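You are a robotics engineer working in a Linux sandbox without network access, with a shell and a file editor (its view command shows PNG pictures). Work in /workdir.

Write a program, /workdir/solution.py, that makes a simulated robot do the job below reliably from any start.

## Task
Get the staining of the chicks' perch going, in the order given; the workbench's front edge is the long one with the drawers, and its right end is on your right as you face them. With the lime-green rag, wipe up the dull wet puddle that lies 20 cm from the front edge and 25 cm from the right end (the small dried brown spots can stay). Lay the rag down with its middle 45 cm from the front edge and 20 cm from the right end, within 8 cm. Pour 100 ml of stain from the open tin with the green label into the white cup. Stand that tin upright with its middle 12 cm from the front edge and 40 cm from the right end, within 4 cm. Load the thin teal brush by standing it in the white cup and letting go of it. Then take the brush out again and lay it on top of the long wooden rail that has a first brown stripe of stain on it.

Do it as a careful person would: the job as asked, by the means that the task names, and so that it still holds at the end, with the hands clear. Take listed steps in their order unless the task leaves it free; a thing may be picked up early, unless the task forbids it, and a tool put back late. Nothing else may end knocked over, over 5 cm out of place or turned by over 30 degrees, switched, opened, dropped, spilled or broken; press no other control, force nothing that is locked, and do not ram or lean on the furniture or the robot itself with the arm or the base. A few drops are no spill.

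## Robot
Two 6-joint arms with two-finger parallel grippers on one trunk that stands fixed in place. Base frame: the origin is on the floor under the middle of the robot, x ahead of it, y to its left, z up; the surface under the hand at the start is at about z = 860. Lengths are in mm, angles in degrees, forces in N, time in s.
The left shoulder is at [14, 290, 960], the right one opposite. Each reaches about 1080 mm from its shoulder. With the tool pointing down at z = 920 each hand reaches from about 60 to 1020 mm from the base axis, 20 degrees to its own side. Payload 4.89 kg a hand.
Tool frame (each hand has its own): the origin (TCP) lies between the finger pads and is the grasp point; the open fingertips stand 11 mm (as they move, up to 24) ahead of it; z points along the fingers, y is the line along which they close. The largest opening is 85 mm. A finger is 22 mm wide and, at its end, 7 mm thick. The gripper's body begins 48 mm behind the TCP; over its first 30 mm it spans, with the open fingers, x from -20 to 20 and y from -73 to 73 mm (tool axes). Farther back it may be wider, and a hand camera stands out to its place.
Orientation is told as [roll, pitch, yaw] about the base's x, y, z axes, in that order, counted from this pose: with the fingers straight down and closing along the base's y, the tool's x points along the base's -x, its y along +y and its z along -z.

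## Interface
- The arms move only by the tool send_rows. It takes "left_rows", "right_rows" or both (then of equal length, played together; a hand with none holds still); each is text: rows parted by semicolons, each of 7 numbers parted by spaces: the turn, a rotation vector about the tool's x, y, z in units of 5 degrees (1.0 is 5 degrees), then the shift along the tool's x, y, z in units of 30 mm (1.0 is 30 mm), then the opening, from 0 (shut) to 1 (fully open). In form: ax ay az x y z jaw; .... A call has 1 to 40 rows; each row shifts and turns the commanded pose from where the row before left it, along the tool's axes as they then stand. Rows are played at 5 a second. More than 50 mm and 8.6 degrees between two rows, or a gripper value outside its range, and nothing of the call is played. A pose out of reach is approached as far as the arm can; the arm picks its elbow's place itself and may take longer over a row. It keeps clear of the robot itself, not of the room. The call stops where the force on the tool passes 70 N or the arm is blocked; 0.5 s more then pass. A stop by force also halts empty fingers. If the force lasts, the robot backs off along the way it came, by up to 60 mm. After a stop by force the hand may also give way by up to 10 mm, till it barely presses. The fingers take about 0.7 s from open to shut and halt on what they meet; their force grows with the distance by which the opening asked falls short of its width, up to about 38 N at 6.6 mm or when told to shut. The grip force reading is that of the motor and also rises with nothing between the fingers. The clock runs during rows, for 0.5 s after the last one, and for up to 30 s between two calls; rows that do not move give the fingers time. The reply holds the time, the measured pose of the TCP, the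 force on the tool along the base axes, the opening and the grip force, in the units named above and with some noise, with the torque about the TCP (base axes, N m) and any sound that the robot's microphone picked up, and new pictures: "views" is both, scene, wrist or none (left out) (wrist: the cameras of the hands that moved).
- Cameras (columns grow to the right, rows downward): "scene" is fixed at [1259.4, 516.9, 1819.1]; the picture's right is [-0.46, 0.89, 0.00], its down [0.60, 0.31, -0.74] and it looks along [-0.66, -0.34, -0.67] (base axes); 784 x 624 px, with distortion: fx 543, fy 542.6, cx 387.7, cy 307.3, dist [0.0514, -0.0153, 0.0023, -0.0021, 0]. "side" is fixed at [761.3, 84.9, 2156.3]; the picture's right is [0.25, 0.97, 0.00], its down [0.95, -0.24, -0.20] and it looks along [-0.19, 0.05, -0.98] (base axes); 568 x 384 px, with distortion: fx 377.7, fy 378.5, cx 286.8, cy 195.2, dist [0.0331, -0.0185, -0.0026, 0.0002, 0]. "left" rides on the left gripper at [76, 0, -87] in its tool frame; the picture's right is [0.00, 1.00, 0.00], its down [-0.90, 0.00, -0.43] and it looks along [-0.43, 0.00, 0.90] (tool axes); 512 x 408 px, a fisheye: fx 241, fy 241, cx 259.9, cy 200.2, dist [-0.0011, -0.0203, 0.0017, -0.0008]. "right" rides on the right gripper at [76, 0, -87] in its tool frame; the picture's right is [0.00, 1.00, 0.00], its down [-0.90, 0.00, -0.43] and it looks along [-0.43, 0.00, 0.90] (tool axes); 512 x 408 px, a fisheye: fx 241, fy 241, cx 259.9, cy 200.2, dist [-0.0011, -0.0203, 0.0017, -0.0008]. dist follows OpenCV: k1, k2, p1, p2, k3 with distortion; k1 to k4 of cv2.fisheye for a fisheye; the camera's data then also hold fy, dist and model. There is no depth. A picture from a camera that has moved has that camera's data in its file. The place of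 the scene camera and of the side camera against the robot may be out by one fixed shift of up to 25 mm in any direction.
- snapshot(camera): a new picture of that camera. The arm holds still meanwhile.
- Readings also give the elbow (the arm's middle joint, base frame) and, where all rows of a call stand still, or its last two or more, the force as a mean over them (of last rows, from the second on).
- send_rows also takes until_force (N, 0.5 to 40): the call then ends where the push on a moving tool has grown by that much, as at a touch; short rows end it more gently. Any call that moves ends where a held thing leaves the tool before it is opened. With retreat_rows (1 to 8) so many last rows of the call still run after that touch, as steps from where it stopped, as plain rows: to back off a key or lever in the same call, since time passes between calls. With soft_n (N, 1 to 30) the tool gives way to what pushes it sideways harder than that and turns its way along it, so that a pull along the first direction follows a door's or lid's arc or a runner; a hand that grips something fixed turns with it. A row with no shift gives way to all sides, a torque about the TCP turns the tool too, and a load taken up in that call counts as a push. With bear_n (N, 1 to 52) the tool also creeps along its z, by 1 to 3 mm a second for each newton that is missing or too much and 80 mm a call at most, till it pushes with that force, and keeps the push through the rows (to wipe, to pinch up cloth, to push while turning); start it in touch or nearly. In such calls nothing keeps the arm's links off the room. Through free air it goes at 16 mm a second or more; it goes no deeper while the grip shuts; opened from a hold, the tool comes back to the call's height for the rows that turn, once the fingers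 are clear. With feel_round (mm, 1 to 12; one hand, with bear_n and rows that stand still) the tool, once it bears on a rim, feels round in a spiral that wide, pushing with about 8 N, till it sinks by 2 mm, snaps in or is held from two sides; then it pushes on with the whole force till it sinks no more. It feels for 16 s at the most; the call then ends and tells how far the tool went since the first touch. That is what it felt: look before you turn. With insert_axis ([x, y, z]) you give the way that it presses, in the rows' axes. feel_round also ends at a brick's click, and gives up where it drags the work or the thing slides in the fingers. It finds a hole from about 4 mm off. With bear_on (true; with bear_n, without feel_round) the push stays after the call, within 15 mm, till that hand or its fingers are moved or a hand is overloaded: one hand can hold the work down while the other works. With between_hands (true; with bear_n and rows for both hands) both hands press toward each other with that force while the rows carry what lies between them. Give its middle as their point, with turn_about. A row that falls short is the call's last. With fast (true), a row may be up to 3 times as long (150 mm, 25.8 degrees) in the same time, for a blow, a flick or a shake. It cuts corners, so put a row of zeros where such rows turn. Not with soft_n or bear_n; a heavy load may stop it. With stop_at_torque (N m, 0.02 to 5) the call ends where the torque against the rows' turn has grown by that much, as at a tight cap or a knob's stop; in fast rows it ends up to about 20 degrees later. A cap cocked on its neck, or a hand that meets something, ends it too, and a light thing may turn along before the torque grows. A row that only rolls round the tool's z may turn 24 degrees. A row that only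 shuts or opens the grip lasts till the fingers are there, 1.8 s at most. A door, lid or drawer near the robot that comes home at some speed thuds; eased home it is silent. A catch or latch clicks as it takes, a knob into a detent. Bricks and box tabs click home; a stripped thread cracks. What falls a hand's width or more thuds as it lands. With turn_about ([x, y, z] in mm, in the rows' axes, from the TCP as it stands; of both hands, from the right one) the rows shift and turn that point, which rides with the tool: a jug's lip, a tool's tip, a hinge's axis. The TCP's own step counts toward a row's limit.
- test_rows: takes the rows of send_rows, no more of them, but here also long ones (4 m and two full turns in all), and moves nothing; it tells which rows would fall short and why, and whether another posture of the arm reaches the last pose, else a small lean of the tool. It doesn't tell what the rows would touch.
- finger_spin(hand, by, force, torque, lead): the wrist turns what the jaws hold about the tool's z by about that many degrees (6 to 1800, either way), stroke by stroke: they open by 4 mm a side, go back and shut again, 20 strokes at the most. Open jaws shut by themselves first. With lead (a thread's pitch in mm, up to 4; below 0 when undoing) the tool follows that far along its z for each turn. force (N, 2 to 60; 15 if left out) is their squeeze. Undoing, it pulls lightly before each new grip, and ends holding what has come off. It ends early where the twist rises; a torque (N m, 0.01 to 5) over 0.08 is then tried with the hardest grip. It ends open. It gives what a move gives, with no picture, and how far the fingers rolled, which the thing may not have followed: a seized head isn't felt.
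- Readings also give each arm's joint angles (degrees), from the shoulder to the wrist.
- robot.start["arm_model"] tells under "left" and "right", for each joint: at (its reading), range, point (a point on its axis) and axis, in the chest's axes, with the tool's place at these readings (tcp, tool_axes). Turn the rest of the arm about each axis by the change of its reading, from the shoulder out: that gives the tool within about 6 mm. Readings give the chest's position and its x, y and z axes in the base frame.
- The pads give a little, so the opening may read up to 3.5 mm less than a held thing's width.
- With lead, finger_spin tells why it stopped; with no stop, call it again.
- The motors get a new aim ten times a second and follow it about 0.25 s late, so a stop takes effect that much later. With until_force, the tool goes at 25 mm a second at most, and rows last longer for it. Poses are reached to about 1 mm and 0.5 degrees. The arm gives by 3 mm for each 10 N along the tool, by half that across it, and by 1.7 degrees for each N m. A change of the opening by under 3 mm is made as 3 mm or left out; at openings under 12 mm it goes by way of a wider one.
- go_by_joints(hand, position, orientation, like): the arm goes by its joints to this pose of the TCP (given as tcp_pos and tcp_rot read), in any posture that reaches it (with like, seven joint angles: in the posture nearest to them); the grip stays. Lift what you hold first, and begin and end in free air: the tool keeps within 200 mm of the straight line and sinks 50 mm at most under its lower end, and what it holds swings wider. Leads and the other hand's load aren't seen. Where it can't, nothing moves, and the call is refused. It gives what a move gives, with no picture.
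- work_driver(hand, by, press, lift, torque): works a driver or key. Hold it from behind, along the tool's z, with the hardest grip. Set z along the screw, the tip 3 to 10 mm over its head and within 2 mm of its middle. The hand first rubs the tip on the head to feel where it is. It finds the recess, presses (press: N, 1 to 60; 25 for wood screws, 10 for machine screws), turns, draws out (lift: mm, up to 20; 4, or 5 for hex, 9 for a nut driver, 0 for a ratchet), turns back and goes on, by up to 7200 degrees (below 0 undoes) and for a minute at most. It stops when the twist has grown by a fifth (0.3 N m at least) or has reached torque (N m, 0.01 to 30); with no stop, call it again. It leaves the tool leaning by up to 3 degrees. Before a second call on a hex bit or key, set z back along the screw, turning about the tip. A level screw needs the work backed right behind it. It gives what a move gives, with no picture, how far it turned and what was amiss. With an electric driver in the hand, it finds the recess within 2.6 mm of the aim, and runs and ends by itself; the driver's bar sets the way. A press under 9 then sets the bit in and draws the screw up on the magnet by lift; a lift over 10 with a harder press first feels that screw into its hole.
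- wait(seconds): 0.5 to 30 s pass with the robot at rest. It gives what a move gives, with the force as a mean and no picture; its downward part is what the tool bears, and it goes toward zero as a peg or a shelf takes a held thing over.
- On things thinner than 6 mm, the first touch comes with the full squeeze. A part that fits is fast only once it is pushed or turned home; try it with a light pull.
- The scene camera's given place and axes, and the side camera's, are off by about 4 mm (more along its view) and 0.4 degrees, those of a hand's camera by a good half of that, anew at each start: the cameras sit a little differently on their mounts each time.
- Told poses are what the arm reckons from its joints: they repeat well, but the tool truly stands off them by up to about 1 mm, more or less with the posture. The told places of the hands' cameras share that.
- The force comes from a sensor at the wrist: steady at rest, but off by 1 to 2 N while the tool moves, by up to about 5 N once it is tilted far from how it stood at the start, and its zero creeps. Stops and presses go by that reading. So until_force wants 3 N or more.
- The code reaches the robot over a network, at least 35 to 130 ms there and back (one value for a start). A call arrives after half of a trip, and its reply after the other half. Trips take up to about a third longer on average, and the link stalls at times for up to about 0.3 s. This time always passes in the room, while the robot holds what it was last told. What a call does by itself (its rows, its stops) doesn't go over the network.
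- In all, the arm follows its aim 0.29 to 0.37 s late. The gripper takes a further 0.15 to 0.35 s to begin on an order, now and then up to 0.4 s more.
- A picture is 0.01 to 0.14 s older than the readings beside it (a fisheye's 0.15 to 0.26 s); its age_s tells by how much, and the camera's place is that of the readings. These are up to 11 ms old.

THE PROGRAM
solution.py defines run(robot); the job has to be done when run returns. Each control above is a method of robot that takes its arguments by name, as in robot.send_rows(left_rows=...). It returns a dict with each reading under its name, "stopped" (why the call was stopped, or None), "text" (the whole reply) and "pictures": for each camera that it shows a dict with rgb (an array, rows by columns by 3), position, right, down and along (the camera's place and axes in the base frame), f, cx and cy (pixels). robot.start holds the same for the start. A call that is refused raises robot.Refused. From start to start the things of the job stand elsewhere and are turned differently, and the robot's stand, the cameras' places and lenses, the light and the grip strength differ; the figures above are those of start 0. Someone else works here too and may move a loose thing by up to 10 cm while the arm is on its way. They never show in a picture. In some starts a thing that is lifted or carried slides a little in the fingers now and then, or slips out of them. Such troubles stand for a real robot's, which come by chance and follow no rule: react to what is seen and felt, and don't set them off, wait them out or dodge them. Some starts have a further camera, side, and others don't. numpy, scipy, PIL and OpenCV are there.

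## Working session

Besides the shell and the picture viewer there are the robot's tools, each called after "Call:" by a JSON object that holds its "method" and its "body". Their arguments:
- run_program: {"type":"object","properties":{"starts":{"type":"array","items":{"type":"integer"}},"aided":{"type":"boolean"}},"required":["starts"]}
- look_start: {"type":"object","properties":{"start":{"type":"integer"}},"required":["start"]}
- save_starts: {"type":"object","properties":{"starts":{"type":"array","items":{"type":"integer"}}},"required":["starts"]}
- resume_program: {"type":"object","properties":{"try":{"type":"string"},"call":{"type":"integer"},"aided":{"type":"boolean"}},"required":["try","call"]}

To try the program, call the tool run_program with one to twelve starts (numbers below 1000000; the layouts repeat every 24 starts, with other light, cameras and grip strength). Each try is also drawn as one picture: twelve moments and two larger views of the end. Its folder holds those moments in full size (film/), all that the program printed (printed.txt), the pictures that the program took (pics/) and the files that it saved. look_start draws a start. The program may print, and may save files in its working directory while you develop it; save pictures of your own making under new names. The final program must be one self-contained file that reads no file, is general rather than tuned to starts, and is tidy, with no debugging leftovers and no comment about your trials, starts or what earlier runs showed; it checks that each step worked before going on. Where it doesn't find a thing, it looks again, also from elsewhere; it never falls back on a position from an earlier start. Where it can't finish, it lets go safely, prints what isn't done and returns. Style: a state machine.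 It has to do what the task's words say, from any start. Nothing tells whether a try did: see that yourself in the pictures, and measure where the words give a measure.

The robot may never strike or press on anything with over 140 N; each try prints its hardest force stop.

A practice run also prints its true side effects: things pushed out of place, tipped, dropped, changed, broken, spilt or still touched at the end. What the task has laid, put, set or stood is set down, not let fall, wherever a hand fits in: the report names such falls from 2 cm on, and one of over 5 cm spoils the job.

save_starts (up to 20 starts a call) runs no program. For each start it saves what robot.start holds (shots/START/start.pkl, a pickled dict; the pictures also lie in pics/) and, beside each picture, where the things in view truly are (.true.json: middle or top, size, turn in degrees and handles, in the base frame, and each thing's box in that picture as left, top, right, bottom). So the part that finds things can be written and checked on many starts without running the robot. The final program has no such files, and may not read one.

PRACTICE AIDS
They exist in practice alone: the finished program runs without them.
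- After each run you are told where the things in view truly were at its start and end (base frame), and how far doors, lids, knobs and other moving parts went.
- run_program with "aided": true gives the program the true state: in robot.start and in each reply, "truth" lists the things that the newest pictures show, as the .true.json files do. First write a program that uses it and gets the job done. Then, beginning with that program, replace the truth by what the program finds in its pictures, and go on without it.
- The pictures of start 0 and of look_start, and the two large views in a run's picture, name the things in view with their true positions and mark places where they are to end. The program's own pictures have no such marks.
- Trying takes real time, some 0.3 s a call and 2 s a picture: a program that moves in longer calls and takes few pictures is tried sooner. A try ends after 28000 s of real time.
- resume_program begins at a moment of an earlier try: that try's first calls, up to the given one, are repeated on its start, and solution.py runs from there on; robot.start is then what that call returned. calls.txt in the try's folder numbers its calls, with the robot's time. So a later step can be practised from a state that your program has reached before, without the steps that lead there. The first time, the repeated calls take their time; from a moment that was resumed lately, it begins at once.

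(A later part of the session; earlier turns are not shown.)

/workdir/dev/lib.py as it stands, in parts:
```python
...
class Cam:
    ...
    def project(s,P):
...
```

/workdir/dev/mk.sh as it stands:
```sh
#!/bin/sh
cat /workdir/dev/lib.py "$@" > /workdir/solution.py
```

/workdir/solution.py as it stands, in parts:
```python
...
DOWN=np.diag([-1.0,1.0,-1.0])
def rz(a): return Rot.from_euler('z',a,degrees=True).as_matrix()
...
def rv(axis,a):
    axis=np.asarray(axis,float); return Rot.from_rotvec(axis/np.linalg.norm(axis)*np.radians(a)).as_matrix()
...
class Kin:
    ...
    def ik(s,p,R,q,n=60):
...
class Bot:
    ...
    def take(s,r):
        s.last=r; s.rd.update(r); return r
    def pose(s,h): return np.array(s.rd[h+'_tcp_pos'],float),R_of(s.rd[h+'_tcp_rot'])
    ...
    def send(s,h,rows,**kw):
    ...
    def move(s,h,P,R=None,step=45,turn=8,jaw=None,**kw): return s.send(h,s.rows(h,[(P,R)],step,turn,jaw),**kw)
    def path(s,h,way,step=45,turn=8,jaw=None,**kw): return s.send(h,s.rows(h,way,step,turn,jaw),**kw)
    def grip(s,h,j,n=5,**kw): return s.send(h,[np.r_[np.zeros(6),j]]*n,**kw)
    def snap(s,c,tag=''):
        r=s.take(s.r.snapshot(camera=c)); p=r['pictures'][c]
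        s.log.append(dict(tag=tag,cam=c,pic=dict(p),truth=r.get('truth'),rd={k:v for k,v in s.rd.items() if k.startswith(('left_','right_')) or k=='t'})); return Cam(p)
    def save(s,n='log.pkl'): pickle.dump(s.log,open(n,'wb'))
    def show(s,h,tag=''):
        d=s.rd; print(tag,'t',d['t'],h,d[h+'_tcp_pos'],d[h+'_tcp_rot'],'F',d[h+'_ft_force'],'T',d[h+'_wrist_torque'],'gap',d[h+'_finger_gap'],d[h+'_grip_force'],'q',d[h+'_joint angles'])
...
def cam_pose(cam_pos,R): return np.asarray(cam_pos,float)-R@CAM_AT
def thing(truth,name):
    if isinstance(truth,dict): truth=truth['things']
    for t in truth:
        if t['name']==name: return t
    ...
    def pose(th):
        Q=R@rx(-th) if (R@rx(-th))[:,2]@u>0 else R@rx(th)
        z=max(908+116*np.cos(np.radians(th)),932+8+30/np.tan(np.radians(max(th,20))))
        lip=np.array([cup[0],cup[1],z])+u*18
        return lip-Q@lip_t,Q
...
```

View /workdir/v/m1.png

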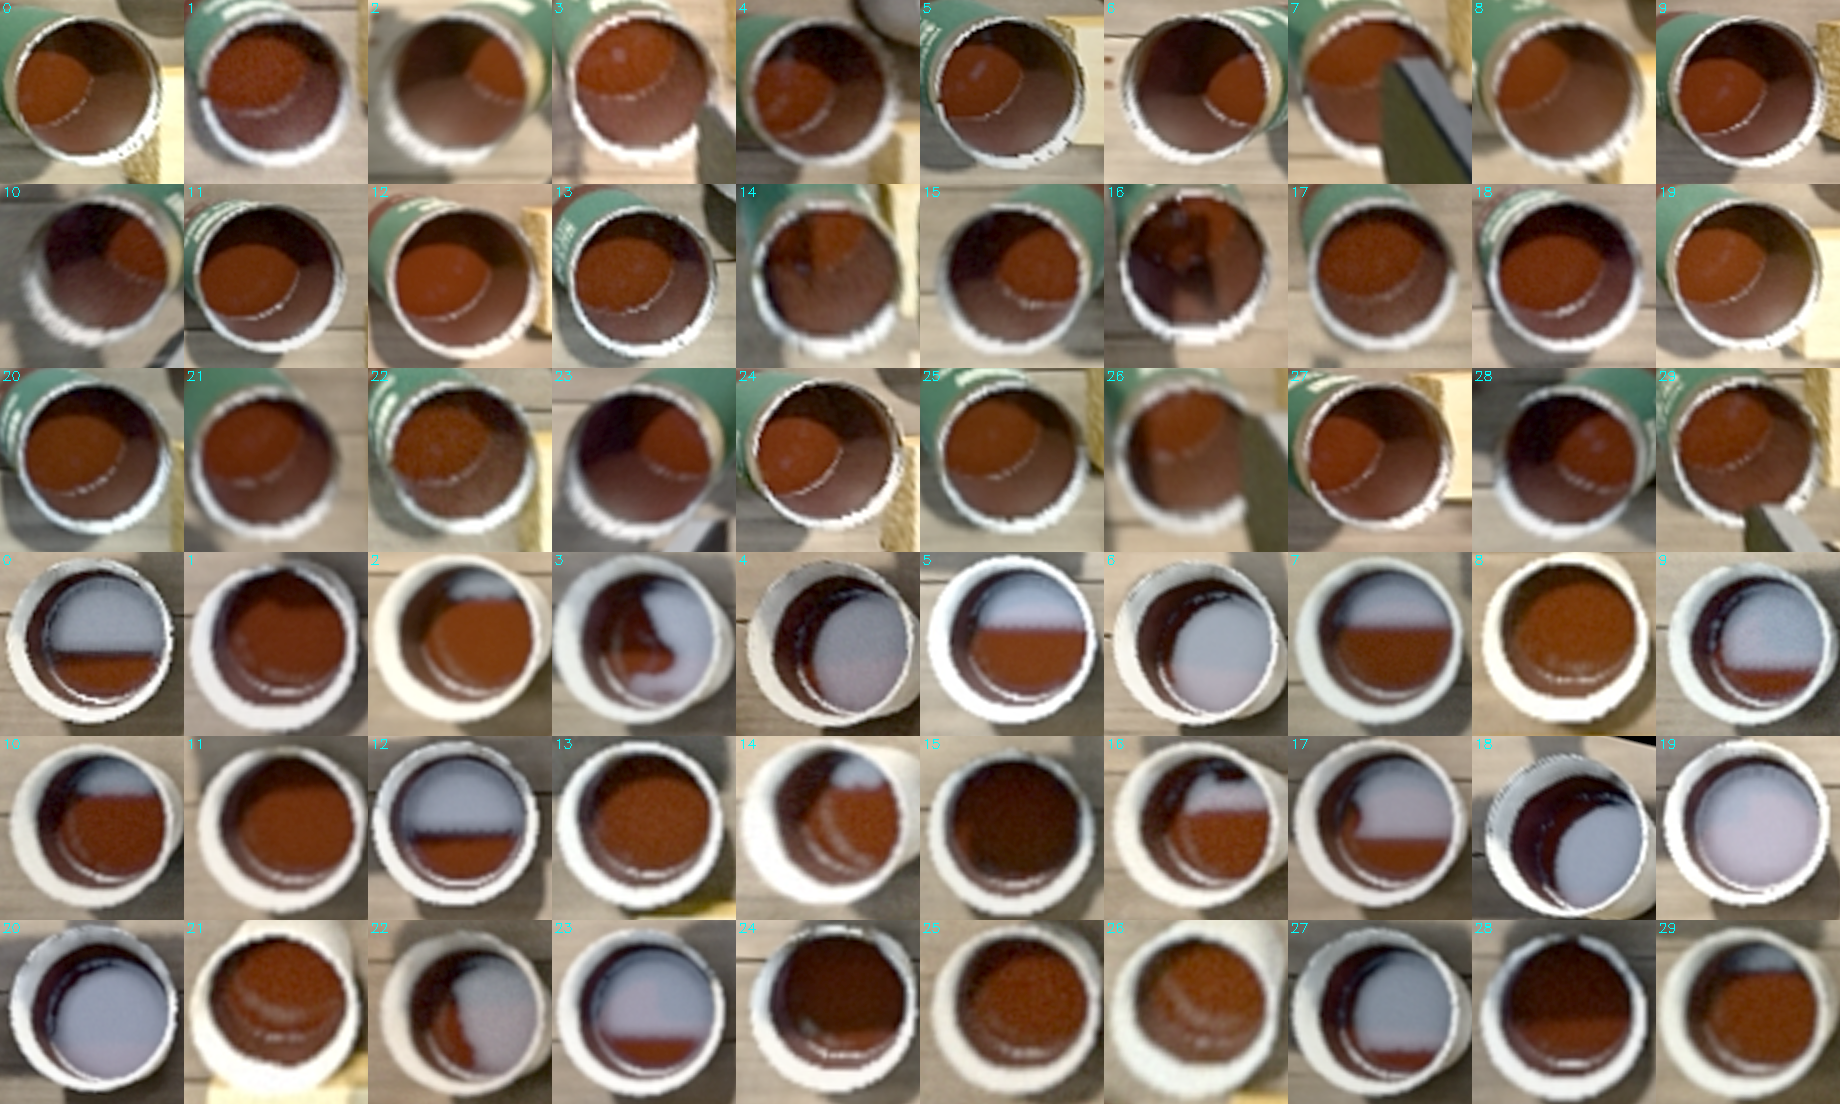

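```bash
cd /workdir; cat > dev/e3.py <<'E'
Z=np.array([0,0,1.])
def frame(z,x):
    z=np.asarray(z,float); z=z/np.linalg.norm(z); x=np.asarray(x,float); x=x-z*(x@z); x/=np.linalg.norm(x); return np.c_[x,np.cross(z,x),z]
def pour_pose(cup,u,th,side=-1,back=16):
    """tool y = side*u at tilt 0"""
    R=frame(-Z,np.cross(side*u,-Z)); Q=rv(np.cross(u,Z),th)@R
    t=np.radians(th)
    z=max(908+116*np.cos(t), 932+10+min(116*np.cos(t),(50-back)/np.tan(max(t,1e-3))))
    lip=np.array([cup[0],cup[1],z])+u*back
    return lip-Q@np.array([0,-side*84,-4.]),Q
def observer(cup,az=143,dist=205,el=50,lean=20):
    a=np.array([np.cos(np.radians(az)),np.sin(np.radians(az)),0]); cam=np.array([cup[0],cup[1],892])+dist*(a*np.cos(np.radians(el))+Z*np.sin(np.radians(el)))
    R=frame(-Z*np.cos(np.radians(lean))-a*np.sin(np.radians(lean)),np.cross(Z,a)); return cam_pose(cam,R),R
def pour(b,T):
    robot=b.r; h='right'
    tin=np.array(thing(T,'open stain tin')['centre']); cup=np.array(thing(T,'stain cup')['centre'])
    u=np.array([.5,.866,0]); R=pour_pose(cup,u,0)[1]
    b.move('left',[400,420,1200],DOWN)
    b.move(h,cam_pose([tin[0]-50,tin[1],1130],DOWN),DOWN); b.snap(h,'tin oblique')
    g=np.array([tin[0],tin[1],976-4])+u*42
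    b.move(h,g+[0,0,60],R,jaw=0.4,turn=8); b.snap(h,'pre')
    P,Q=observer(cup); b.path('left',[(P+[0,0,100],Q),(P,Q)],jaw=0); b.show('left'); b.snap('left','cup 0')
    b.move(h,g,R,step=15); b.show(h)
    b.grip(h,0,1); b.show(h,'gripped'); b.snap(h,'gripped')
    b.move(h,g+[0,0,90],R,step=15); b.show(h,'lifted'); b.snap(h,'lifted')
    b.move(h,*pour_pose(cup,u,0),step=15); b.show(h)
    th0=0
    for th in (48,52,55,58,61,63):
        b.path(h,[pour_pose(cup,u,t) for t in np.linspace(th0,th,int(np.ceil((th-th0)/(2.5 if th<=48 else 1)))+1)[1:]]); th0=th
        b.show(h); b.snap('left','tilt %d a'%th); b.snap(h,'tilt %d a'%th)
        if th>=55:
            for i in range(2 if th<63 else 4):
                r=b.take(robot.wait(seconds=1.5)); print('  ',r['t'],r[h+'_mean force'])
                if i%2: b.snap('left','tilt %d b%d'%(th,i))
        if th in(61,): b.snap('scene','tilt %d'%th)
    b.path(h,[pour_pose(cup,u,t) for t in np.linspace(th0,0,22)[1:]]); b.snap(h,'back'); b.snap('left','back')
    w=thing(T,'workbench')['top']; goal=np.array([w[0]-385+120,w[1]-800+400,972])+u*42
    b.path(h,[(goal+[0,0,90],R),(goal+[0,0,8],R)],step=15); b.move(h,goal-[0,0,10],R,step=3,until_force=4); b.show(h,'down'); print(b.last['stopped'])
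    b.grip(h,0.4,1); b.move(h,goal+[0,0,90],R); b.snap('left','cup end')
    b.move(h,cam_pose([goal[0]-u[0]*42-50,goal[1]-u[1]*42,1130],DOWN),DOWN,jaw=1); b.snap(h,'tin oblique')
def rag(b,T,drag):
    robot=b.r; h='right'; w=thing(T,'workbench')['top']; c0=np.array([w[0]-385,w[1]-800,0.])
    m=np.array(thing(T,'microfibre rag')['centre']); pud=c0+[200,250,0]; goal=c0+[450,200,0]
    base=np.array([60,-420,0.]); d=m-base; d[2]=0; n=np.linalg.norm(d); g=base+d*min(1,865/n)
    b.move(h,pud+[30,0,980],DOWN); b.snap(h,'puddle 0')
    b.path(h,[(g+[-60,0,960],DOWN),(g+[0,0,895],DOWN)],jaw=0.7); b.show(h); b.snap(h,'over rag')
    b.move(h,g+[0,0,860],DOWN,step=5,until_force=5); b.show(h,'touch'); print(b.last['stopped'])
    b.send(h,[np.r_[np.zeros(6),.7]]*3+[np.r_[np.zeros(6),0]]*7,bear_n=8); b.show(h,'pinch'); print(b.last['stopped']); b.snap(h,'pinched')
    if drag:
        b.move(h,g+[0,0,915],DOWN,step=15); b.show(h,'lift'); b.snap(h,'lifted')
        b.path(h,[(pud+[0,0,915],DOWN),(pud+[0,0,900],DOWN)],step=30)
    else:
        b.path(h,[(g+[0,0,915],DOWN),(g+[-120,0,1090],DOWN)],step=30); b.show(h,'lift'); b.snap(h,'lifted'); b.snap('scene','lifted')
        b.path(h,[(pud+[100,-50,1090],DOWN),(pud+[0,0,905],DOWN)],step=30)
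    b.show(h); b.snap(h,'at puddle'); b.snap('scene','at puddle')
    b.move(h,pud+[0,0,870],DOWN,step=5,until_force=5); b.show(h,'touch'); z=b.pose(h)[0][2]
    way=[(pud+[x,y,z],DOWN) for x,y in((0,0),(-50,0),(50,0),(0,0))]
    b.path(h,way,step=15,bear_n=6); b.show(h,'wiped'); print(b.last['stopped']); b.snap('scene','wiped')
    b.path(h,[(pud+[0,0,1090],DOWN),(pud+[90,0,1090],DOWN)],step=30); b.show(h); b.snap(h,'up'); b.snap('scene','up'); b.snap('side','up')
    b.path(h,[(goal+[0,0,1090],DOWN),(goal+[0,0,900],DOWN)],step=30); b.snap(h,'down')
    b.grip(h,0.6,1); b.move(h,goal+[-60,0,1090],DOWN,jaw=1); b.snap(h,'laid'); b.snap('scene','laid')
    b.move(h,pud+[30,0,980],DOWN); b.snap(h,'puddle 1')
def brush(b,T):
    robot=b.r; h='left'; t=thing(T,'teal brush'); c=np.array(t['centre']); a=rz(t['yaw'])@[1,0,0]; cup=np.array(thing(T,'stain cup')['centre']); rail=np.array(thing(T,'long perch rail')['centre'])
    b.move('right',[400,-350,1200],DOWN)
    R=frame(-Z,a); g=c-a*42; g[2]=0
    b.move(h,g+[0,0,980],R,jaw=0.3); b.show(h); b.snap(h,'over brush')
    b.move(h,g+[0,0,900],R); b.move(h,g+[0,0,870],R,step=4,until_force=4); b.show(h,'touch'); z=b.pose(h)[0][2]
    b.move(h,g+[0,0,z+2.5],R); b.grip(h,0,1); b.show(h,'grip'); b.snap(h,'gripped')
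    b.move(h,g+[0,0,1040],R,step=30); b.show(h,'lift'); b.snap(h,'lifted')
    tip_t=np.array([141.5,0,z+2.5-865])
    f=np.array([60,420,0])-cup; f[2]=0; f/=np.linalg.norm(f)
    def at(tip,el):
        e=np.radians(el); Q=frame(-f*np.sin(e)-Z*np.cos(e),f*np.cos(e)-Z*np.sin(e)); return tip-Q@tip_t,Q
    c0=np.array([cup[0],cup[1],0])
    b.move(h,*at(c0+[0,0,990],55)); b.show(h); b.snap(h,'over cup')
    b.path(h,[at(c0+[0,0,930],55),at(c0+f*28+[0,0,871],48)],step=15); b.show(h,'in'); b.snap(h,'in cup'); b.snap('scene','in cup')
    b.grip(h,0.4,1); b.snap(h,'let go'); P,Q=b.pose(h)
    b.move(h,P-Q[:,2]*60,Q); b.snap(h,'back'); r=b.take(robot.wait(seconds=1.5)); b.snap(h,'back2'); print(thing(b.last['truth'],'teal brush'),thing(b.last['truth'],'stain cup')); b.snap('scene','standing')
    t=thing(b.last['truth'],'teal brush'); print(t)
    b.move(h,P+Q[:,2]*5,Q,step=15); b.snap(h,'again'); b.grip(h,0,1); b.show(h,'regrip'); b.snap(h,'regripped')
    b.path(h,[at(c0+[0,0,930],55),at(c0+[0,0,990],55)],step=15); b.snap(h,'out')
    R=frame(-Z,[0,-1,0]); g=np.array([rail[0],rail[1]+42,0])
    b.path(h,[(g+[0,0,1030],R),(g+[0,0,935],R)]); b.snap(h,'over rail'); b.move(h,g+[0,0,910],R,step=3,until_force=3); b.show(h,'touch')
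    b.grip(h,0.3,1); b.move(h,g+[0,0,1030],R); b.snap(h,'laid')
def run(robot):
    b=Bot(robot); T=robot.start['truth']; k=round(robot.start['left_tcp_pos'][0])
    try:
        if k==454: pour(b,T)
        elif k==532: rag(b,T,False)
        elif k==502: rag(b,T,True)
        else: brush(b,T)
    finally: b.save()
E
dev/mk.sh dev/e3.py; python3 - <<'E'
import sys; sys.path.insert(0,'/workdir')
from solution import *
d=pickle.load(open('shots/0/start.pkl','rb')); K={h:Kin(d['arm_model'][h]) for h in('left','right')}
u=np.array([.5,.866,0])
np.set_printoptions(precision=1,suppress=True)
for cup in([381,47],[394,188],[553,189],[526,-36],[368,25],[425,-51]):
    q=K['right'].at.copy(); q[6]=-100
    for th in(0,30,50,65,75):
        P,Q=pour_pose(cup,u,th); q,e=K['right'].ik(P,Q,q); 
        if th in(0,65): print(cup,th,P,Q[:,2],q,round(e,4))
    P,Q=observer(cup); q,e=K['left'].ik(P,Q,K['left'].at); print('   obs',P,Q[:,0],q,round(e,4))
E
```

```text
[381, 47] 0 [ 431.   133.6 1054. ] [ 0.  0. -1.] [  44.6   22.8    0.    75.4   98.2   90.  -105.4] 0.0
[381, 47] 65 [ 408.6   94.7 1032.3] [ 0.5  0.8 -0.4] [  34.3   15.5    0.   130.2  208.4   66.8 -101.5] 0.0001
   obs [345.3 169.1 967.3] [-0.6 -0.8  0. ] [ 15.8 -24.3   0.  142.4 136.9  82.9  69.9] 0.0
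[394, 188] 0 [ 444.   274.6 1054. ] [ 0.  0. -1.] [ 51.3  43.2   0.   42.9  86.1  90.  -98.6] 0.0
[394, 188] 65 [ 421.6  235.7 1032.3] [ 0.5  0.8 -0.4] [ 46.9  28.7   0.  108.7 201.8  78.2 -95.6] 0.0
   obs [358.3 310.1 967.3] [-0.6 -0.8  0. ] [-19.5 -40.5   0.  146.5 117.4  73.4  35.2] 0.0
[553, 189] 0 [ 603.   275.6 1054. ] [ 0.  0. -1.] [  42.9  112.     0.     2.   -66.    89.6 -106.3] 3.2754
[553, 189] 65 [ 580.6  236.7 1032.3] [ 0.5  0.8 -0.4] [  36.2   42.2    0.   116.3  -66.    68.6 -100.5] 1.6393
   obs [517.3 311.1 967.3] [-0.6 -0.8  0. ] [-11.2  -7.5   0.  130.  136.1  75.2  43.6] 0.0
[526, -36] 0 [ 576.    50.6 1054. ] [ 0.  0. -1.] [  31.3   27.4    0.    68.7   96.1   90.  -118.7] 0.0
[526, -36] 65 [ 553.6   11.7 1032.3] [ 0.5  0.8 -0.4] [  15.    19.1    0.   123.3  199.    50.2 -112.9] 0.0
   obs [490.3  86.1 967.3] [-0.6 -0.8  0. ] [ 21.1   3.4   0.  121.2 143.9  84.6  75. ] 0.0001
[368, 25] 0 [ 418.   111.6 1054. ] [ 0.  0. -1.] [  44.    19.3    0.    80.3   99.6   90.  -106. ] 0.0
[368, 25] 65 [ 395.6   72.7 1032.3] [ 0.5  0.8 -0.4] [  32.5   12.7    0.   134.3  209.3   65.3 -102.4] 0.0001
   obs [332.3 147.1 967.3] [-0.6 -0.8  0. ] [ 21.1 -22.8   0.  141.8 138.3  84.6  75. ] 0.0
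[425, -51] 0 [ 475.    35.6 1054. ] [ 0.  0. -1.] [  35.1   15.9    0.    84.8  100.7   90.  -114.9] 0.0
[425, -51] 65 [ 452.6   -3.3 1032.3] [ 0.5  0.8 -0.4] [  17.     9.5    0.   137.6  204.6   51.9 -111.5] 0.0
   obs [389.3  71.1 967.3] [-0.6 -0.8  0. ] [ 29.   -5.6   0.  130.2 144.3  87.3  82.5] 0.0
```

Call:
{"method": "run_program", "body": {"starts": [0,14,8,3], "aided": true}}

```text
start 0: the program ran to its end; ended at 74 s after 57 calls; force stops 0; side effects: none; picture: runs/005_start0/film.png
truly, at the start (base frame, mm): microfibre rag middle [822.0, -362.0, 863.0], its own corners [[688.0, -243.0, 863.0], [701.0, -486.0, 863.0], [947.0, -476.0, 863.0], [935.0, -232.0, 863.0]], 100% lying open; workbench top [595.0, 270.0, 860.0], turned -90.0 degrees; open stain tin middle [482.0, -95.0, 918.0], turned 155.0 degrees; stain cup middle [381.0, 47.0, 896.0], turned -104.0 degrees; teal brush middle [374.0, 336.0, 865.0], turned -164.0 degrees; long perch rail middle [540.0, 400.0, 879.0], turned -90.0 degrees; red brush middle [650.0, 130.0, 865.0], turned -86.0 degrees; wide paint brush middle [715.0, 120.0, 868.0], turned -87.0 degrees
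truly, at the end (base frame, mm): microfibre rag middle [822.0, -362.0, 863.0], its own corners [[688.0, -243.0, 863.0], [701.0, -486.0, 863.0], [947.0, -476.0, 863.0], [935.0, -232.0, 863.0]], 100% lying open; workbench top [595.0, 270.0, 860.0], turned -90.0 degrees; open stain tin middle [331.0, -128.0, 918.0], turned 156.0 degrees; stain cup middle [381.0, 47.0, 896.0], turned -104.0 degrees; teal brush middle [374.0, 336.0, 865.0], turned -164.0 degrees; long perch rail middle [540.0, 400.0, 879.0], turned -90.0 degrees; middle bench drawer middle [416.0, 270.0, 730.0], slid to 0.0 (shut 0.0, open 330.0); right bench drawer middle [416.0, -190.0, 730.0], slid to 0.0 (shut 0.0, open 330.0); red brush middle [650.0, 130.0, 865.0], turned -86.0 degrees; wide paint brush middle [715.0, 120.0, 868.0], turned -87.0 degrees; sanding block middle [685.0, 370.0, 875.0], turned -96.0 degrees
truly, parts that move: middle bench drawer slides from 0 (shut) to 330 (open) mm: 0 at the start, 0 to 0 on the way, 0 at the end; right bench drawer slides from 0 (shut) to 330 (open) mm: 0 at the start, 0 to 0 on the way, 0 at the end
6] [-20.0, 0.1, 53.1] F [0.0, 1.8, -0.5] T [-0.25, -0.05, -0.05] gap 0.0 30.0 q [15.6, -24.5, 0.0, 142.5, 136.7, 82.7, 70.0]
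 t 13.3 right [503.4, -59.1, 972.6] [0.0, -0.2, 150.2] F [0.0, 0.1, 0.6] T [-0.01, 0.0, 0.0] gap 34.0 0.0 q [25.5, 13.3, 0.0, 100.6, 113.8, 89.8, -124.6]
gripped t 14.8 right [503.2, -59.1, 972.5] [0.5, 0.2, 150.2] F [0.4, 0.0, 0.6] T [-0.06, 0.06, 0.0] gap 4.9 36.0 q [25.8, 13.4, 0.0, 100.4, 113.6, 90.5, -124.4]
lifted t 16.8 right [502.9, -58.7, 1061.5] [-0.6, -0.2, 150.1] F [0.0, 0.2, -4.2] T [0.12, -0.09, -0.01] gap 4.9 35.8 q [25.4, 9.4, 0.0, 91.9, 101.5, 89.5, -124.7]
 t 20.4 right [431.6, 133.6, 1052.6] [0.2, -0.3, 149.6] F [0.0, -0.7, -3.9] T [0.27, -0.1, 0.01] gap 4.9 35.8 q [44.4, 22.9, 0.0, 75.3, 98.0, 89.7, -105.2]
 t 25.1 right [418.8, 111.2, 1046.2] [-47.7, 0.2, 150.2] F [-1.2, 0.2, -6.4] T [0.13, -0.16, -0.09] gap 4.9 36.1 q [37.6, 8.7, 0.0, 119.5, 173.7, 73.6, -105.8]
 t 26.9 right [416.4, 109.0, 1042.8] [-51.9, 0.0, 150.1] F [-1.0, 0.5, -5.9] T [0.06, -0.1, -0.08] gap 4.9 35.8 q [36.9, 9.7, 0.0, 122.4, 181.7, 71.9, -104.8]
 t 28.3 right [414.4, 104.9, 1041.0] [-55.1, 0.0, 150.1] F [-1.4, 0.1, -6.3] T [0.16, -0.16, -0.08] gap 4.9 36.2 q [36.2, 10.5, 0.0, 124.7, 187.9, 70.6, -104.2]
   30.6 [-1.27, 0.18, -5.94]
   32.7 [-1.29, 0.18, -5.81]
 t 34.1 right [413.2, 102.5, 1039.2] [-58.3, 0.2, 150.0] F [-0.8, 0.5, -6.2] T [0.16, -0.14, -0.07] gap 4.9 35.9 q [35.7, 11.8, 0.0, 126.4, 194.0, 69.6, -103.6]
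   36.3 [-0.81, 0.44, -5.87]
   38.4 [-0.81, 0.42, -5.76]
 t 39.8 right [410.5, 98.8, 1035.6] [-60.8, -0.1, 150.0] F [-1.1, 0.4, -5.6] T [0.18, -0.13, -0.08] gap 4.9 35.5 q [35.1, 13.0, 0.0, 128.2, 199.5, 68.3, -102.7]
   42.1 [-1.08, 0.45, -5.38]
   44.2 [-1.07, 0.45, -5.31]
 t 45.5 right [410.1, 97.4, 1033.5] [-63.2, -0.1, 150.0] F [-1.3, 0.3, -5.1] T [0.16, -0.12, -0.11] gap 4.9 36.1 q [34.7, 14.5, 0.0, 129.3, 204.6, 67.5, -102.0]
   47.7 [-1.24, 0.48, -5.02]
   49.8 [-1.23, 0.49, -4.95]
   52.0 [-1.23, 0.5, -4.93]
   54.1 [-1.21, 0.52, -4.9]
STOP stopped in row 5 (right hand): the force on the tool changed by as much as was asked; the commanded pose now lies on the row's line, as far along as the tool got
down t 66.4 right [350.6, -92.9, 974.1] [0.1, 0.0, 150.0] F [0.1, 0.3, -2.2] T [0.06, -0.05, 0.02] gap 4.9 35.5 q [30.6, -5.1, 0.0, 120.3, 115.2, 90.0, -119.5]
stopped in row 5 (right hand): the force on the tool changed by as much as was asked; the commanded pose now lies on the row's line, as far along as the tool got

start 14: the program ran to its end; ended at 37 s after 28 calls; force stops 0; side effects: none; picture: runs/005_start14/film.png
truly, at the start (base frame, mm): microfibre rag middle [972.0, -412.0, 863.0], its own corners [[838.0, -293.0, 863.0], [851.0, -537.0, 863.0], [1097.0, -526.0, 863.0], [1085.0, -283.0, 863.0]], 100% lying open; workbench top [745.0, 220.0, 860.0], turned -90.0 degrees; open stain tin middle [648.0, -115.0, 918.0], turned -161.0 degrees; stain cup middle [516.0, -41.0, 896.0], turned 84.0 degrees; teal brush middle [464.0, 248.0, 865.0], turned 154.0 degrees; long perch rail middle [669.0, 342.0, 879.0], turned 94.0 degrees; red brush middle [800.0, 80.0, 865.0], turned -86.0 degrees
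truly, at the end (base frame, mm): microfibre rag middle [827.0, -365.0, 882.0], its own corners [[773.0, -321.0, 863.0], [762.0, -399.0, 862.0], [868.0, -370.0, 868.0], [824.0, -336.0, 863.0]], 26% lying open; workbench top [745.0, 220.0, 860.0], turned -90.0 degrees; open stain tin middle [648.0, -115.0, 918.0], turned -161.0 degrees; stain cup middle [516.0, -41.0, 896.0], turned 84.0 degrees; teal brush middle [464.0, 248.0, 865.0], turned 154.0 degrees; long perch rail middle [669.0, 342.0, 879.0], turned 94.0 degrees; right bench drawer middle [566.0, -240.0, 730.0], slid to 0.0 (shut 0.0, open 330.0); wire brush middle [660.0, -310.0, 719.0], turned -90.0 degrees; red brush middle [800.0, 80.0, 865.0], turned -86.0 degrees
truly, parts that move: right bench drawer slides from 0 (shut) to 330 (open) mm: 0 at the start, 0 to 0 on the way, 0 at the end
 t 4.9 right [926.0, -412.5, 897.0] [0.0, 0.0, 0.0] F [0.0, -0.1, 0.6] T [0.02, -0.01, 0.0] gap 59.2 0.0 q [-8.4, 59.3, 0.0, 36.3, 95.6, 89.9, -8.4]
STOP stopped in row 6 (right hand): the force on the tool changed by as much as was asked; the commanded pose now lies on the row's line, as far along as the tool got
touch t 6.6 right [926.0, -412.6, 882.9] [0.0, -0.2, 0.0] F [0.0, -0.1, 2.0] T [-0.01, 0.0, 0.0] gap 59.2 0.7 q [-8.4, 59.5, 0.0, 38.0, 97.7, 90.0, -8.4]
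stopped in row 6 (right hand): the force on the tool changed by as much as was asked; the commanded pose now lies on the row's line, as far along as the tool got
pinch t 12.3 right [925.7, -412.4, 887.6] [-0.2, -0.3, -0.1] F [1.7, -1.7, 7.6] T [-0.04, -0.06, -0.01] gap 4.8 41.2 q [-8.4, 59.2, 0.0, 37.9, 97.4, 90.1, -8.3]
None
lift t 14.9 right [804.8, -413.3, 1086.0] [0.2, 0.1, -0.1] F [0.0, -0.3, -0.5] T [0.03, 0.0, -0.02] gap 4.4 40.5 q [-9.9, 34.6, 0.0, 52.7, 87.1, 89.8, -9.7]
 t 18.4 right [559.4, -330.8, 905.0] [0.1, -0.2, 0.3] F [0.6, -0.5, 0.4] T [0.05, 0.03, -0.02] gap 4.4 41.1 q [-5.3, 9.8, 0.0, 116.4, 126.4, 89.8, -5.6]
STOP stopped in row 5 (right hand): the force on the tool changed by as much as was asked; the commanded pose now lies on the row's line, as far along as the tool got
touch t 20.1 right [560.2, -330.6, 895.6] [0.2, -0.1, 0.3] F [-0.6, 0.1, 3.5] T [0.0, -0.04, -0.02] gap 4.4 40.9 q [-5.3, 10.8, 0.0, 116.9, 127.8, 89.8, -5.6]
wiped t 23.9 right [561.3, -330.4, 894.6] [-0.5, 0.0, -0.2] F [2.9, -0.1, 5.2] T [0.04, 0.01, 0.0] gap 4.4 40.8 q [-4.9, 11.1, 0.0, 116.7, 127.9, 90.5, -4.7]
None
 t 26.7 right [648.8, -330.6, 1087.2] [-0.1, 0.0, -0.2] F [-0.4, 0.2, -0.3] T [-0.05, -0.06, -0.01] gap 4.4 40.5 q [-4.3, 12.4, 0.0, 84.3, 96.7, 90.1, -4.1]

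start 8: the program ran to its end; ended at 35 s after 27 calls; force stops 0; side effects: none; picture: runs/005_start8/film.png
truly, at the start (base frame, mm): microfibre rag middle [972.0, -262.0, 863.0], its own corners [[838.0, -143.0, 863.0], [851.0, -387.0, 863.0], [1097.0, -376.0, 863.0], [1085.0, -133.0, 863.0]], 100% lying open; workbench top [745.0, 370.0, 860.0], turned -90.0 degrees; open stain tin middle [615.0, 16.0, 918.0], turned 25.0 degrees; stain cup middle [553.0, 189.0, 896.0], turned 48.0 degrees; teal brush middle [533.0, 402.0, 865.0], turned -152.0 degrees; long perch rail middle [690.0, 500.0, 879.0], turned -90.0 degrees
truly, at the end (base frame, mm): microfibre rag middle [829.0, -209.0, 881.0], its own corners [[739.0, -184.0, 863.0], [748.0, -204.0, 863.0], [864.0, -217.0, 863.0], [899.0, -179.0, 863.0]], 24% lying open; workbench top [745.0, 370.0, 860.0], turned -90.0 degrees; open stain tin middle [615.0, 16.0, 918.0], turned 25.0 degrees; stain cup middle [553.0, 189.0, 896.0], turned 48.0 degrees; teal brush middle [533.0, 402.0, 865.0], turned -152.0 degrees; long perch rail middle [690.0, 500.0, 879.0], turned -90.0 degrees; right bench drawer middle [566.0, -90.0, 730.0], slid to 0.0 (shut 0.0, open 330.0)
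truly, parts that move: right bench drawer slides from 0 (shut) to 330 (open) mm: 0 at the start, 0 to 0 on the way, 0 at the end
 t 4.4 right [913.4, -272.0, 897.1] [0.2, -0.1, 0.0] F [-0.5, 0.3, 0.6] T [-0.07, -0.09, -0.01] gap 60.4 0.1 q [0.9, 59.2, 0.0, 36.5, 95.8, 89.7, 0.8]
STOP stopped in row 6 (right hand): the force on the tool changed by as much as was asked; the commanded pose now lies on the row's line, as far along as the tool got
touch t 6.1 right [913.4, -272.3, 882.4] [0.2, -0.4, 0.0] F [0.6, 0.4, 2.9] T [-0.03, 0.05, -0.02] gap 60.4 0.1 q [0.9, 59.3, 0.0, 38.6, 98.3, 89.8, 0.9]
stopped in row 6 (right hand): the force on the tool changed by as much as was asked; the commanded pose now lies on the row's line, as far along as the tool got
pinch t 13.6 right [913.8, -272.6, 887.3] [0.1, -0.3, 0.0] F [-0.7, -0.1, 9.3] T [-0.03, -0.04, -0.02] gap 6.5 8.6 q [0.9, 59.4, 0.0, 37.7, 97.4, 89.9, 0.9]
None
lift t 14.9 right [911.3, -272.2, 910.6] [-0.4, 0.1, 0.0] F [0.2, -0.5, -0.3] T [0.04, 0.0, -0.02] gap 6.1 7.7 q [1.0, 58.8, 0.0, 35.3, 93.9, 90.4, 1.1]
 t 18.4 right [560.2, -179.7, 899.7] [0.3, 0.1, 0.0] F [0.1, -0.8, 1.2] T [0.1, -0.02, 0.0] gap 6.1 7.9 q [11.6, 16.2, 0.0, 109.1, 125.2, 89.7, 11.6]
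STOP stopped in row 4 (right hand): the force on the tool changed by as much as was asked; the commanded pose now lies on the row's line, as far along as the tool got
touch t 20.0 right [561.0, -179.6, 889.7] [0.3, 0.2, 0.0] F [-0.1, -0.6, 1.6] T [0.04, -0.06, 0.0] gap 6.1 7.7 q [11.6, 17.1, 0.0, 109.6, 126.6, 89.7, 11.5]
wiped t 23.8 right [560.8, -180.8, 888.2] [-0.4, -0.5, 0.0] F [3.2, -0.6, 5.4] T [0.01, 0.03, -0.01] gap 6.1 7.6 q [11.8, 17.1, 0.0, 110.0, 127.6, 90.5, 11.8]
None
 t 26.6 right [649.7, -180.1, 1086.9] [0.2, 0.4, 0.0] F [-0.7, -0.3, -0.5] T [-0.01, -0.11, 0.0] gap 6.1 7.4 q [9.9, 18.3, 0.0, 76.7, 94.6, 89.7, 9.8]

start 3: the program ran to its end; ended at 40 s after 34 calls; force stops 0; side effects: none; picture: runs/005_start3/film.png
truly, at the start (base frame, mm): microfibre rag middle [822.0, -262.0, 863.0], its own corners [[688.0, -143.0, 863.0], [701.0, -387.0, 863.0], [947.0, -376.0, 863.0], [935.0, -133.0, 863.0]], 100% lying open; workbench top [595.0, 370.0, 860.0], turned -90.0 degrees; open stain tin middle [530.0, 10.0, 918.0], turned -90.0 degrees; stain cup middle [393.0, 123.0, 896.0], turned 57.0 degrees; teal brush middle [252.0, 268.0, 865.0], turned -116.0 degrees; long perch rail middle [540.0, 500.0, 879.0], turned -90.0 degrees; red brush middle [650.0, 230.0, 865.0], turned -86.0 degrees; wide paint brush middle [715.0, 220.0, 868.0], turned -87.0 degrees; sanding block middle [685.0, 470.0, 875.0], turned -96.0 degrees
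truly, at the end (base frame, mm): microfibre rag middle [822.0, -262.0, 863.0], its own corners [[688.0, -143.0, 863.0], [701.0, -387.0, 863.0], [947.0, -376.0, 863.0], [935.0, -133.0, 863.0]], 100% lying open; workbench top [595.0, 370.0, 860.0], turned -90.0 degrees; open stain tin middle [530.0, 10.0, 918.0], turned -90.0 degrees; stain cup middle [393.0, 123.0, 896.0], turned 57.0 degrees; teal brush middle [424.0, 99.0, 933.0], turned 143.0 degrees; long perch rail middle [540.0, 500.0, 879.0], turned -90.0 degrees; sanding block middle [685.0, 470.0, 875.0], turned -96.0 degrees; marking pencil middle [650.0, 681.0, 864.0], turned -94.0 degrees; wing nut middle [780.0, 520.0, 870.0], turned -90.0 degrees; drill chuck middle [791.0, 719.0, 1025.0], turned to 0.0 degrees (shut 0.0, open 360.0); wing nut middle [800.0, 460.0, 870.0], turned -50.0 degrees; stirring stick middle [285.0, 720.0, 862.0], turned -90.0 degrees; middle bench drawer middle [416.0, 370.0, 730.0], slid to 0.0 (shut 0.0, open 330.0); cordless drill middle [780.0, 804.0, 956.0], turned -82.0 degrees; red brush middle [650.0, 230.0, 865.0], turned -86.0 degrees; tape measure middle [910.0, 570.0, 893.0], turned -75.0 degrees
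truly, parts that move: middle bench drawer slides from 0 (shut) to 330 (open) mm: 0 at the start, 0 to 0 on the way, 0 at the end; right bench drawer slides from 0 (shut) to 330 (open) mm: 0 at the start, 0 to 0 on the way, 0 at the end; drill chuck turns from 0 (shut) to 360 (open) degrees: 0 at the start, 0 to 0 on the way, 0 at the end; drill trigger slides from 0 (shut) to 8 (open) mm: -0 at the start, -0 to -0 on the way, -0 at the end; drill direction switch slides from 0 (shut) to 8 (open) mm: 0 at the start, 0 to 0 on the way, 0 at the end
 t 4.5 left [270.4, 306.0, 979.7] [-0.2, 0.0, 64.1] F [-0.1, -0.2, 0.4] T [0.02, 0.01, -0.01] gap 25.2 0.0 q [-5.7, -43.3, 0.0, 140.3, 97.1, 89.9, 58.4]
STOP stopped in row 7 (left hand): the force on the tool changed by as much as was asked; the commanded pose now lies on the row's line, as far along as the tool got
touch t 7.6 left [270.6, 305.4, 883.7] [0.1, -0.1, 64.0] F [0.3, 0.5, 0.9] T [-0.06, -0.05, 0.03] gap 25.2 0.4 q [-5.3, -36.0, 0.0, 153.0, 116.8, 90.1, 58.7]
grip t 10.1 left [270.1, 306.3, 886.1] [-0.3, 0.2, 64.0] F [-0.3, 0.2, -0.2] T [-0.05, -0.06, 0.01] gap 8.8 34.5 q [-6.1, -37.1, 0.0, 153.0, 116.0, 89.7, 57.9]
lift t 12.2 left [270.3, 305.3, 1039.7] [0.2, 0.2, 64.0] F [-0.5, -0.1, -0.3] T [0.01, -0.06, -0.02] gap 8.8 34.8 q [-5.5, -43.5, 0.0, 131.5, 87.8, 90.0, 58.5]
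 t 16.0 left [439.8, 79.9, 1117.9] [0.8, -55.1, -42.6] F [-1.2, -1.9, -3.0] T [-0.11, -0.34, 0.24] gap 8.8 34.4 q [16.5, -16.8, 0.0, 135.8, 171.4, 69.6, -15.6]
in t 18.6 left [431.4, 88.9, 990.3] [-0.5, -47.8, -41.3] F [-0.9, -1.5, -2.5] T [-0.04, -0.3, 0.16] gap 8.8 34.5 q [16.7, -4.4, 0.0, 144.7, 185.2, 71.6, -17.1]
{'name': 'teal brush', 'centre': [424.0, 99.0, 933.0], 'size': [199.0, 14.0, 10.0], 'yaw': 144.0, 'tilt': 42, 'foot_top_z': [862.0, 1004.0]} {'name': 'stain cup', 'centre': [393.0, 123.0, 896.0], 'size': [98.0, 96.0, 72.0], 'yaw': 57.0, 'tilt': 0, 'foot_top_z': [860.0, 932.0]}
{'name': 'teal brush', 'centre': [424.0, 99.0, 933.0], 'size': [199.0, 14.0, 10.0], 'yaw': 144.0, 'tilt': 42, 'foot_top_z': [862.0, 1004.0]}
regrip t 27.1 left [433.8, 86.6, 987.0] [-0.3, -47.7, -41.6] F [-0.8, -1.5, -2.1] T [-0.03, -0.24, 0.18] gap 0.0 27.6 q [17.0, -3.3, 0.0, 144.4, 186.0, 71.9, -17.1]
STOP stopped in row 7 (left hand): the force on the tool changed by as much as was asked; the commanded pose now lies on the row's line, as far along as the tool got
touch t 36.9 left [539.7, 542.2, 922.1] [-0.2, -0.1, 90.1] F [-0.2, 0.2, 1.1] T [-0.06, -0.04, 0.04] gap 0.0 27.9 q [-30.0, 6.8, 0.0, 117.1, 124.0, 90.0, 60.1]
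```

```bash
cd /workdir; for d in $(ls -d runs/* | tail -4); do echo $d; stat -c '%y %n' $d/solution.py $d/log.pkl; done
```

```text
runs/005_start0
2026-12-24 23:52:05.576625425 +0000 runs/005_start0/solution.py
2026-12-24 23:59:44.044218531 +0000 runs/005_start0/log.pkl
runs/005_start14
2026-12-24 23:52:08.040052147 +0000 runs/005_start14/solution.py
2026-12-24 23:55:46.448208510 +0000 runs/005_start14/log.pkl
runs/005_start3
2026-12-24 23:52:08.294045059 +0000 runs/005_start3/solution.py
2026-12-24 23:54:03.036204148 +0000 runs/005_start3/log.pkl
runs/005_start8
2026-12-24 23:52:08.490322849 +0000 runs/005_start8/solution.py
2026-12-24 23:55:20.604207420 +0000 runs/005_start8/log.pkl
```

```bash
cd /workdir; cat > dev/show.py <<'E'
import pickle,sys,cv2,numpy as np
def sheet(items,out='v/m1.png',cols=4,size=(448,357)):
    ims=[]
    for im,tag in items:
        im=cv2.resize(im,size,interpolation=cv2.INTER_AREA)[...,::-1].copy(); cv2.putText(im,tag,(4,14),0,.5,(0,255,255)); ims.append(im)
    while len(ims)%cols: ims.append(ims[0]*0)
    cv2.imwrite(out,np.vstack([np.hstack(ims[i:i+cols]) for i in range(0,len(ims),cols)]))
if __name__=='__main__':
    items=[]
    for a in sys.argv[1:]:
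        r,_,sel=a.partition(':'); L=pickle.load(open(f'runs/{r}/log.pkl','rb'))
        if not sel: print(r,[(i,l['tag'],l['cam']) for i,l in enumerate(L)]); continue
        for i in map(int,sel.split(',')): items.append((L[i]['pic']['rgb'],f"{r[4:]} {i} {L[i]['tag']}"))
    if items: sheet(items)
E
python3 dev/show.py 005_start14 005_start8 005_start0 005_start3;  python3 dev/show.py 005_start14:0,2,4,7,9,12,13,14 005_start8:2,5,6,13
```

```text
005_start14 [(0, 'puddle 0', 'right'), (1, 'over rag', 'right'), (2, 'pinched', 'right'), (3, 'lifted', 'right'), (4, 'lifted', 'scene'), (5, 'at puddle', 'right'), (6, 'at puddle', 'scene'), (7, 'wiped', 'scene'), (8, 'up', 'right'), (9, 'up', 'scene'), (10, 'up', 'side'), (11, 'down', 'right'), (12, 'laid', 'right'), (13, 'laid', 'scene'), (14, 'puddle 1', 'right')]
005_start8 [(0, 'puddle 0', 'right'), (1, 'over rag', 'right'), (2, 'pinched', 'right'), (3, 'lifted', 'right'), (4, 'at puddle', 'right'), (5, 'at puddle', 'scene'), (6, 'wiped', 'scene'), (7, 'up', 'right'), (8, 'up', 'scene'), (9, 'up', 'side'), (10, 'down', 'right'), (11, 'laid', 'right'), (12, 'laid', 'scene'), (13, 'puddle 1', 'right')]
005_start0 [(0, 'tin oblique', 'right'), (1, 'pre', 'right'), (2, 'cup 0', 'left'), (3, 'gripped', 'right'), (4, 'lifted', 'right'), (5, 'tilt 48 a', 'left'), (6, 'tilt 48 a', 'right'), (7, 'tilt 52 a', 'left'), (8, 'tilt 52 a', 'right'), (9, 'tilt 55 a', 'left'), (10, 'tilt 55 a', 'right'), (11, 'tilt 55 b1', 'left'), (12, 'tilt 58 a', 'left'), (13, 'tilt 58 a', 'right'), (14, 'tilt 58 b1', 'left'), (15, 'tilt 61 a', 'left'), (16, 'tilt 61 a', 'right'), (17, 'tilt 61 b1', 'left'), (18, 'tilt 61', 'scene'), (19, 'tilt 63 a', 'left'), (20, 'tilt 63 a', 'right'), (21, 'tilt 63 b1', 'left'), (22, 'tilt 63 b3', 'left'), (23, 'back',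 'right'), (24, 'back', 'left'), (25, 'cup end', 'left'), (26, 'tin oblique', 'right')]
005_start3 [(0, 'over brush', 'left'), (1, 'gripped', 'left'), (2, 'lifted', 'left'), (3, 'over cup', 'left'), (4, 'in cup', 'left'), (5, 'in cup', 'scene'), (6, 'let go', 'left'), (7, 'back', 'left'), (8, 'back2', 'left'), (9, 'standing', 'scene'), (10, 'again', 'left'), (11, 'regripped', 'left'), (12, 'out', 'left'), (13, 'over rail', 'left'), (14, 'laid', 'left')]
```

View /workdir/v/m1.png

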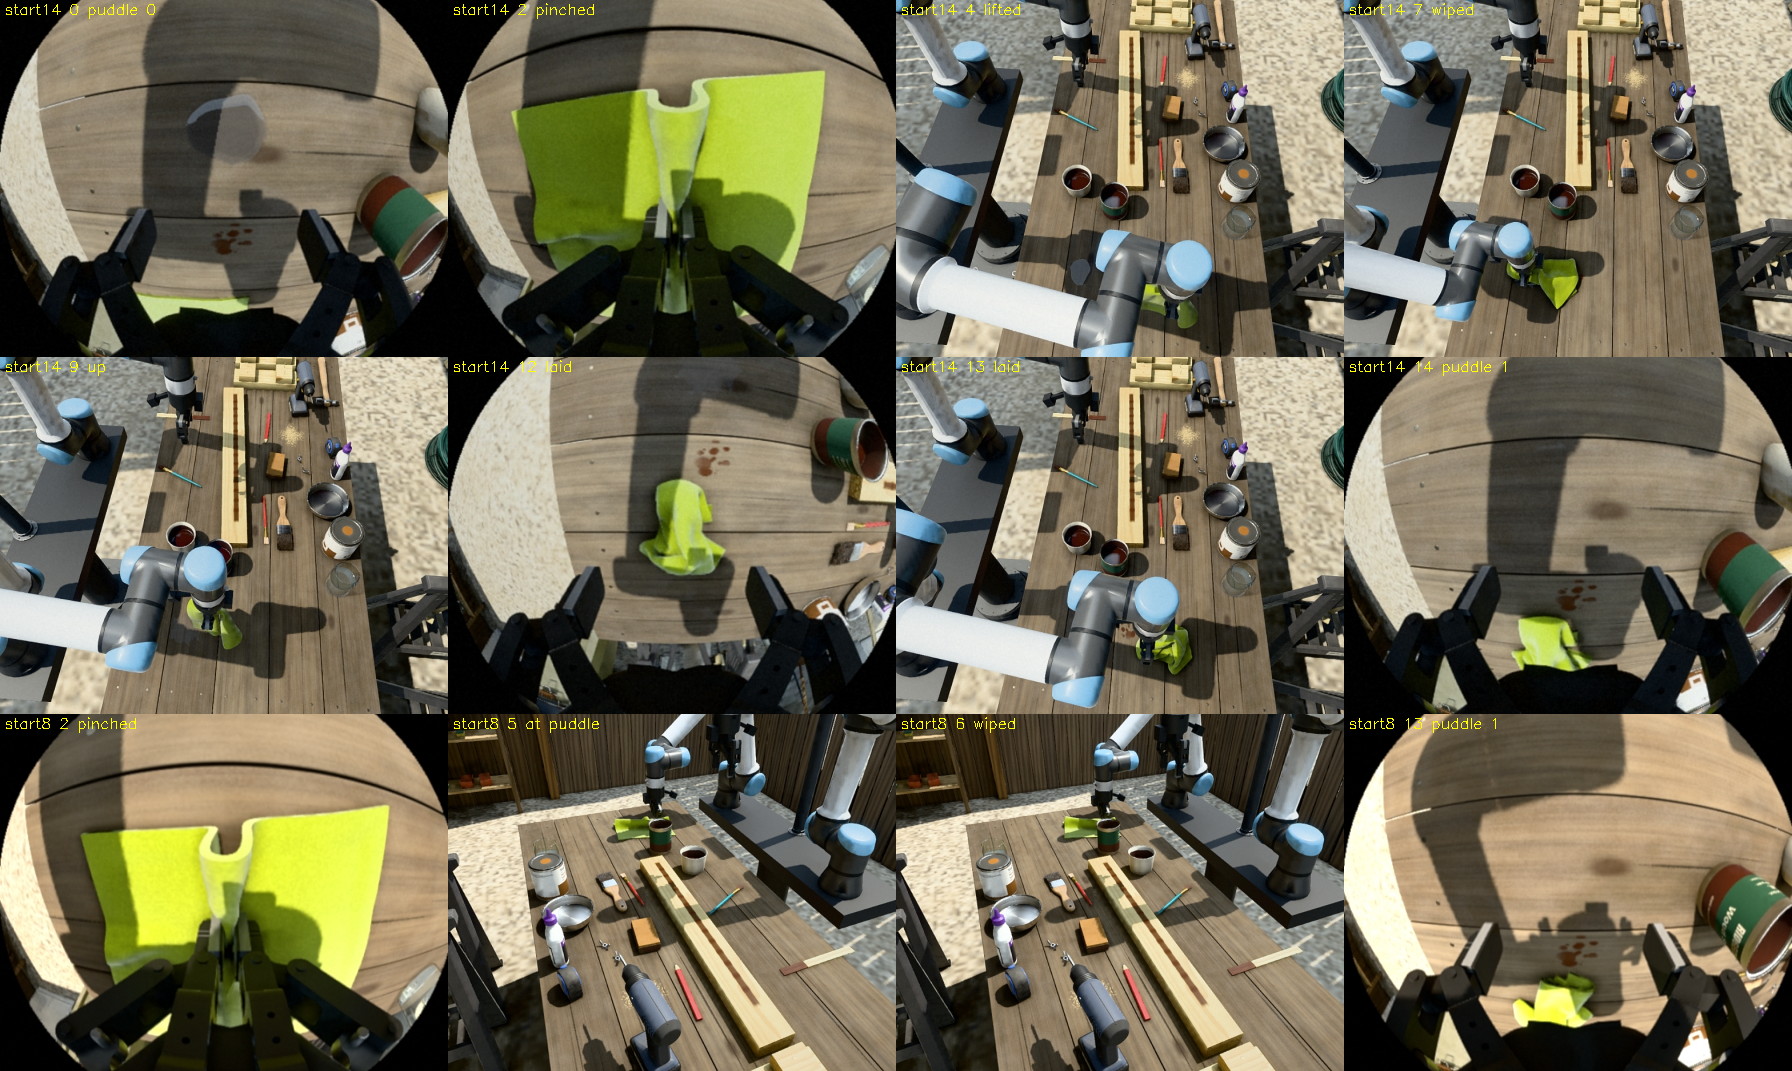

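```bash
cd /workdir; cat > dev/a2.py <<'E'
import sys; sys.path.insert(0,'dev')
from lib import *
from show import sheet
L=pickle.load(open('runs/005_start0/log.pkl','rb'))
items=[(L[2]['pic']['rgb'],'full'),(L[17]['pic']['rgb'],'full 61')]
for i in (2,7,9,11,14,17,19,22,24,25):
    c=Cam(L[i]['pic']); m=c.project([381,47,915]).astype(int); H=70
    im=c.rgb[max(0,m[1]-56):m[1]+56,m[0]-H:m[0]+H]; im=(255*(im/255.)**0.7).astype(np.uint8)
    items.append((cv2.resize(im,(448,357),interpolation=cv2.INTER_CUBIC),L[i]['tag']))
sheet(items)
E
python3 dev/a2.py
```

```text
(no output)
```

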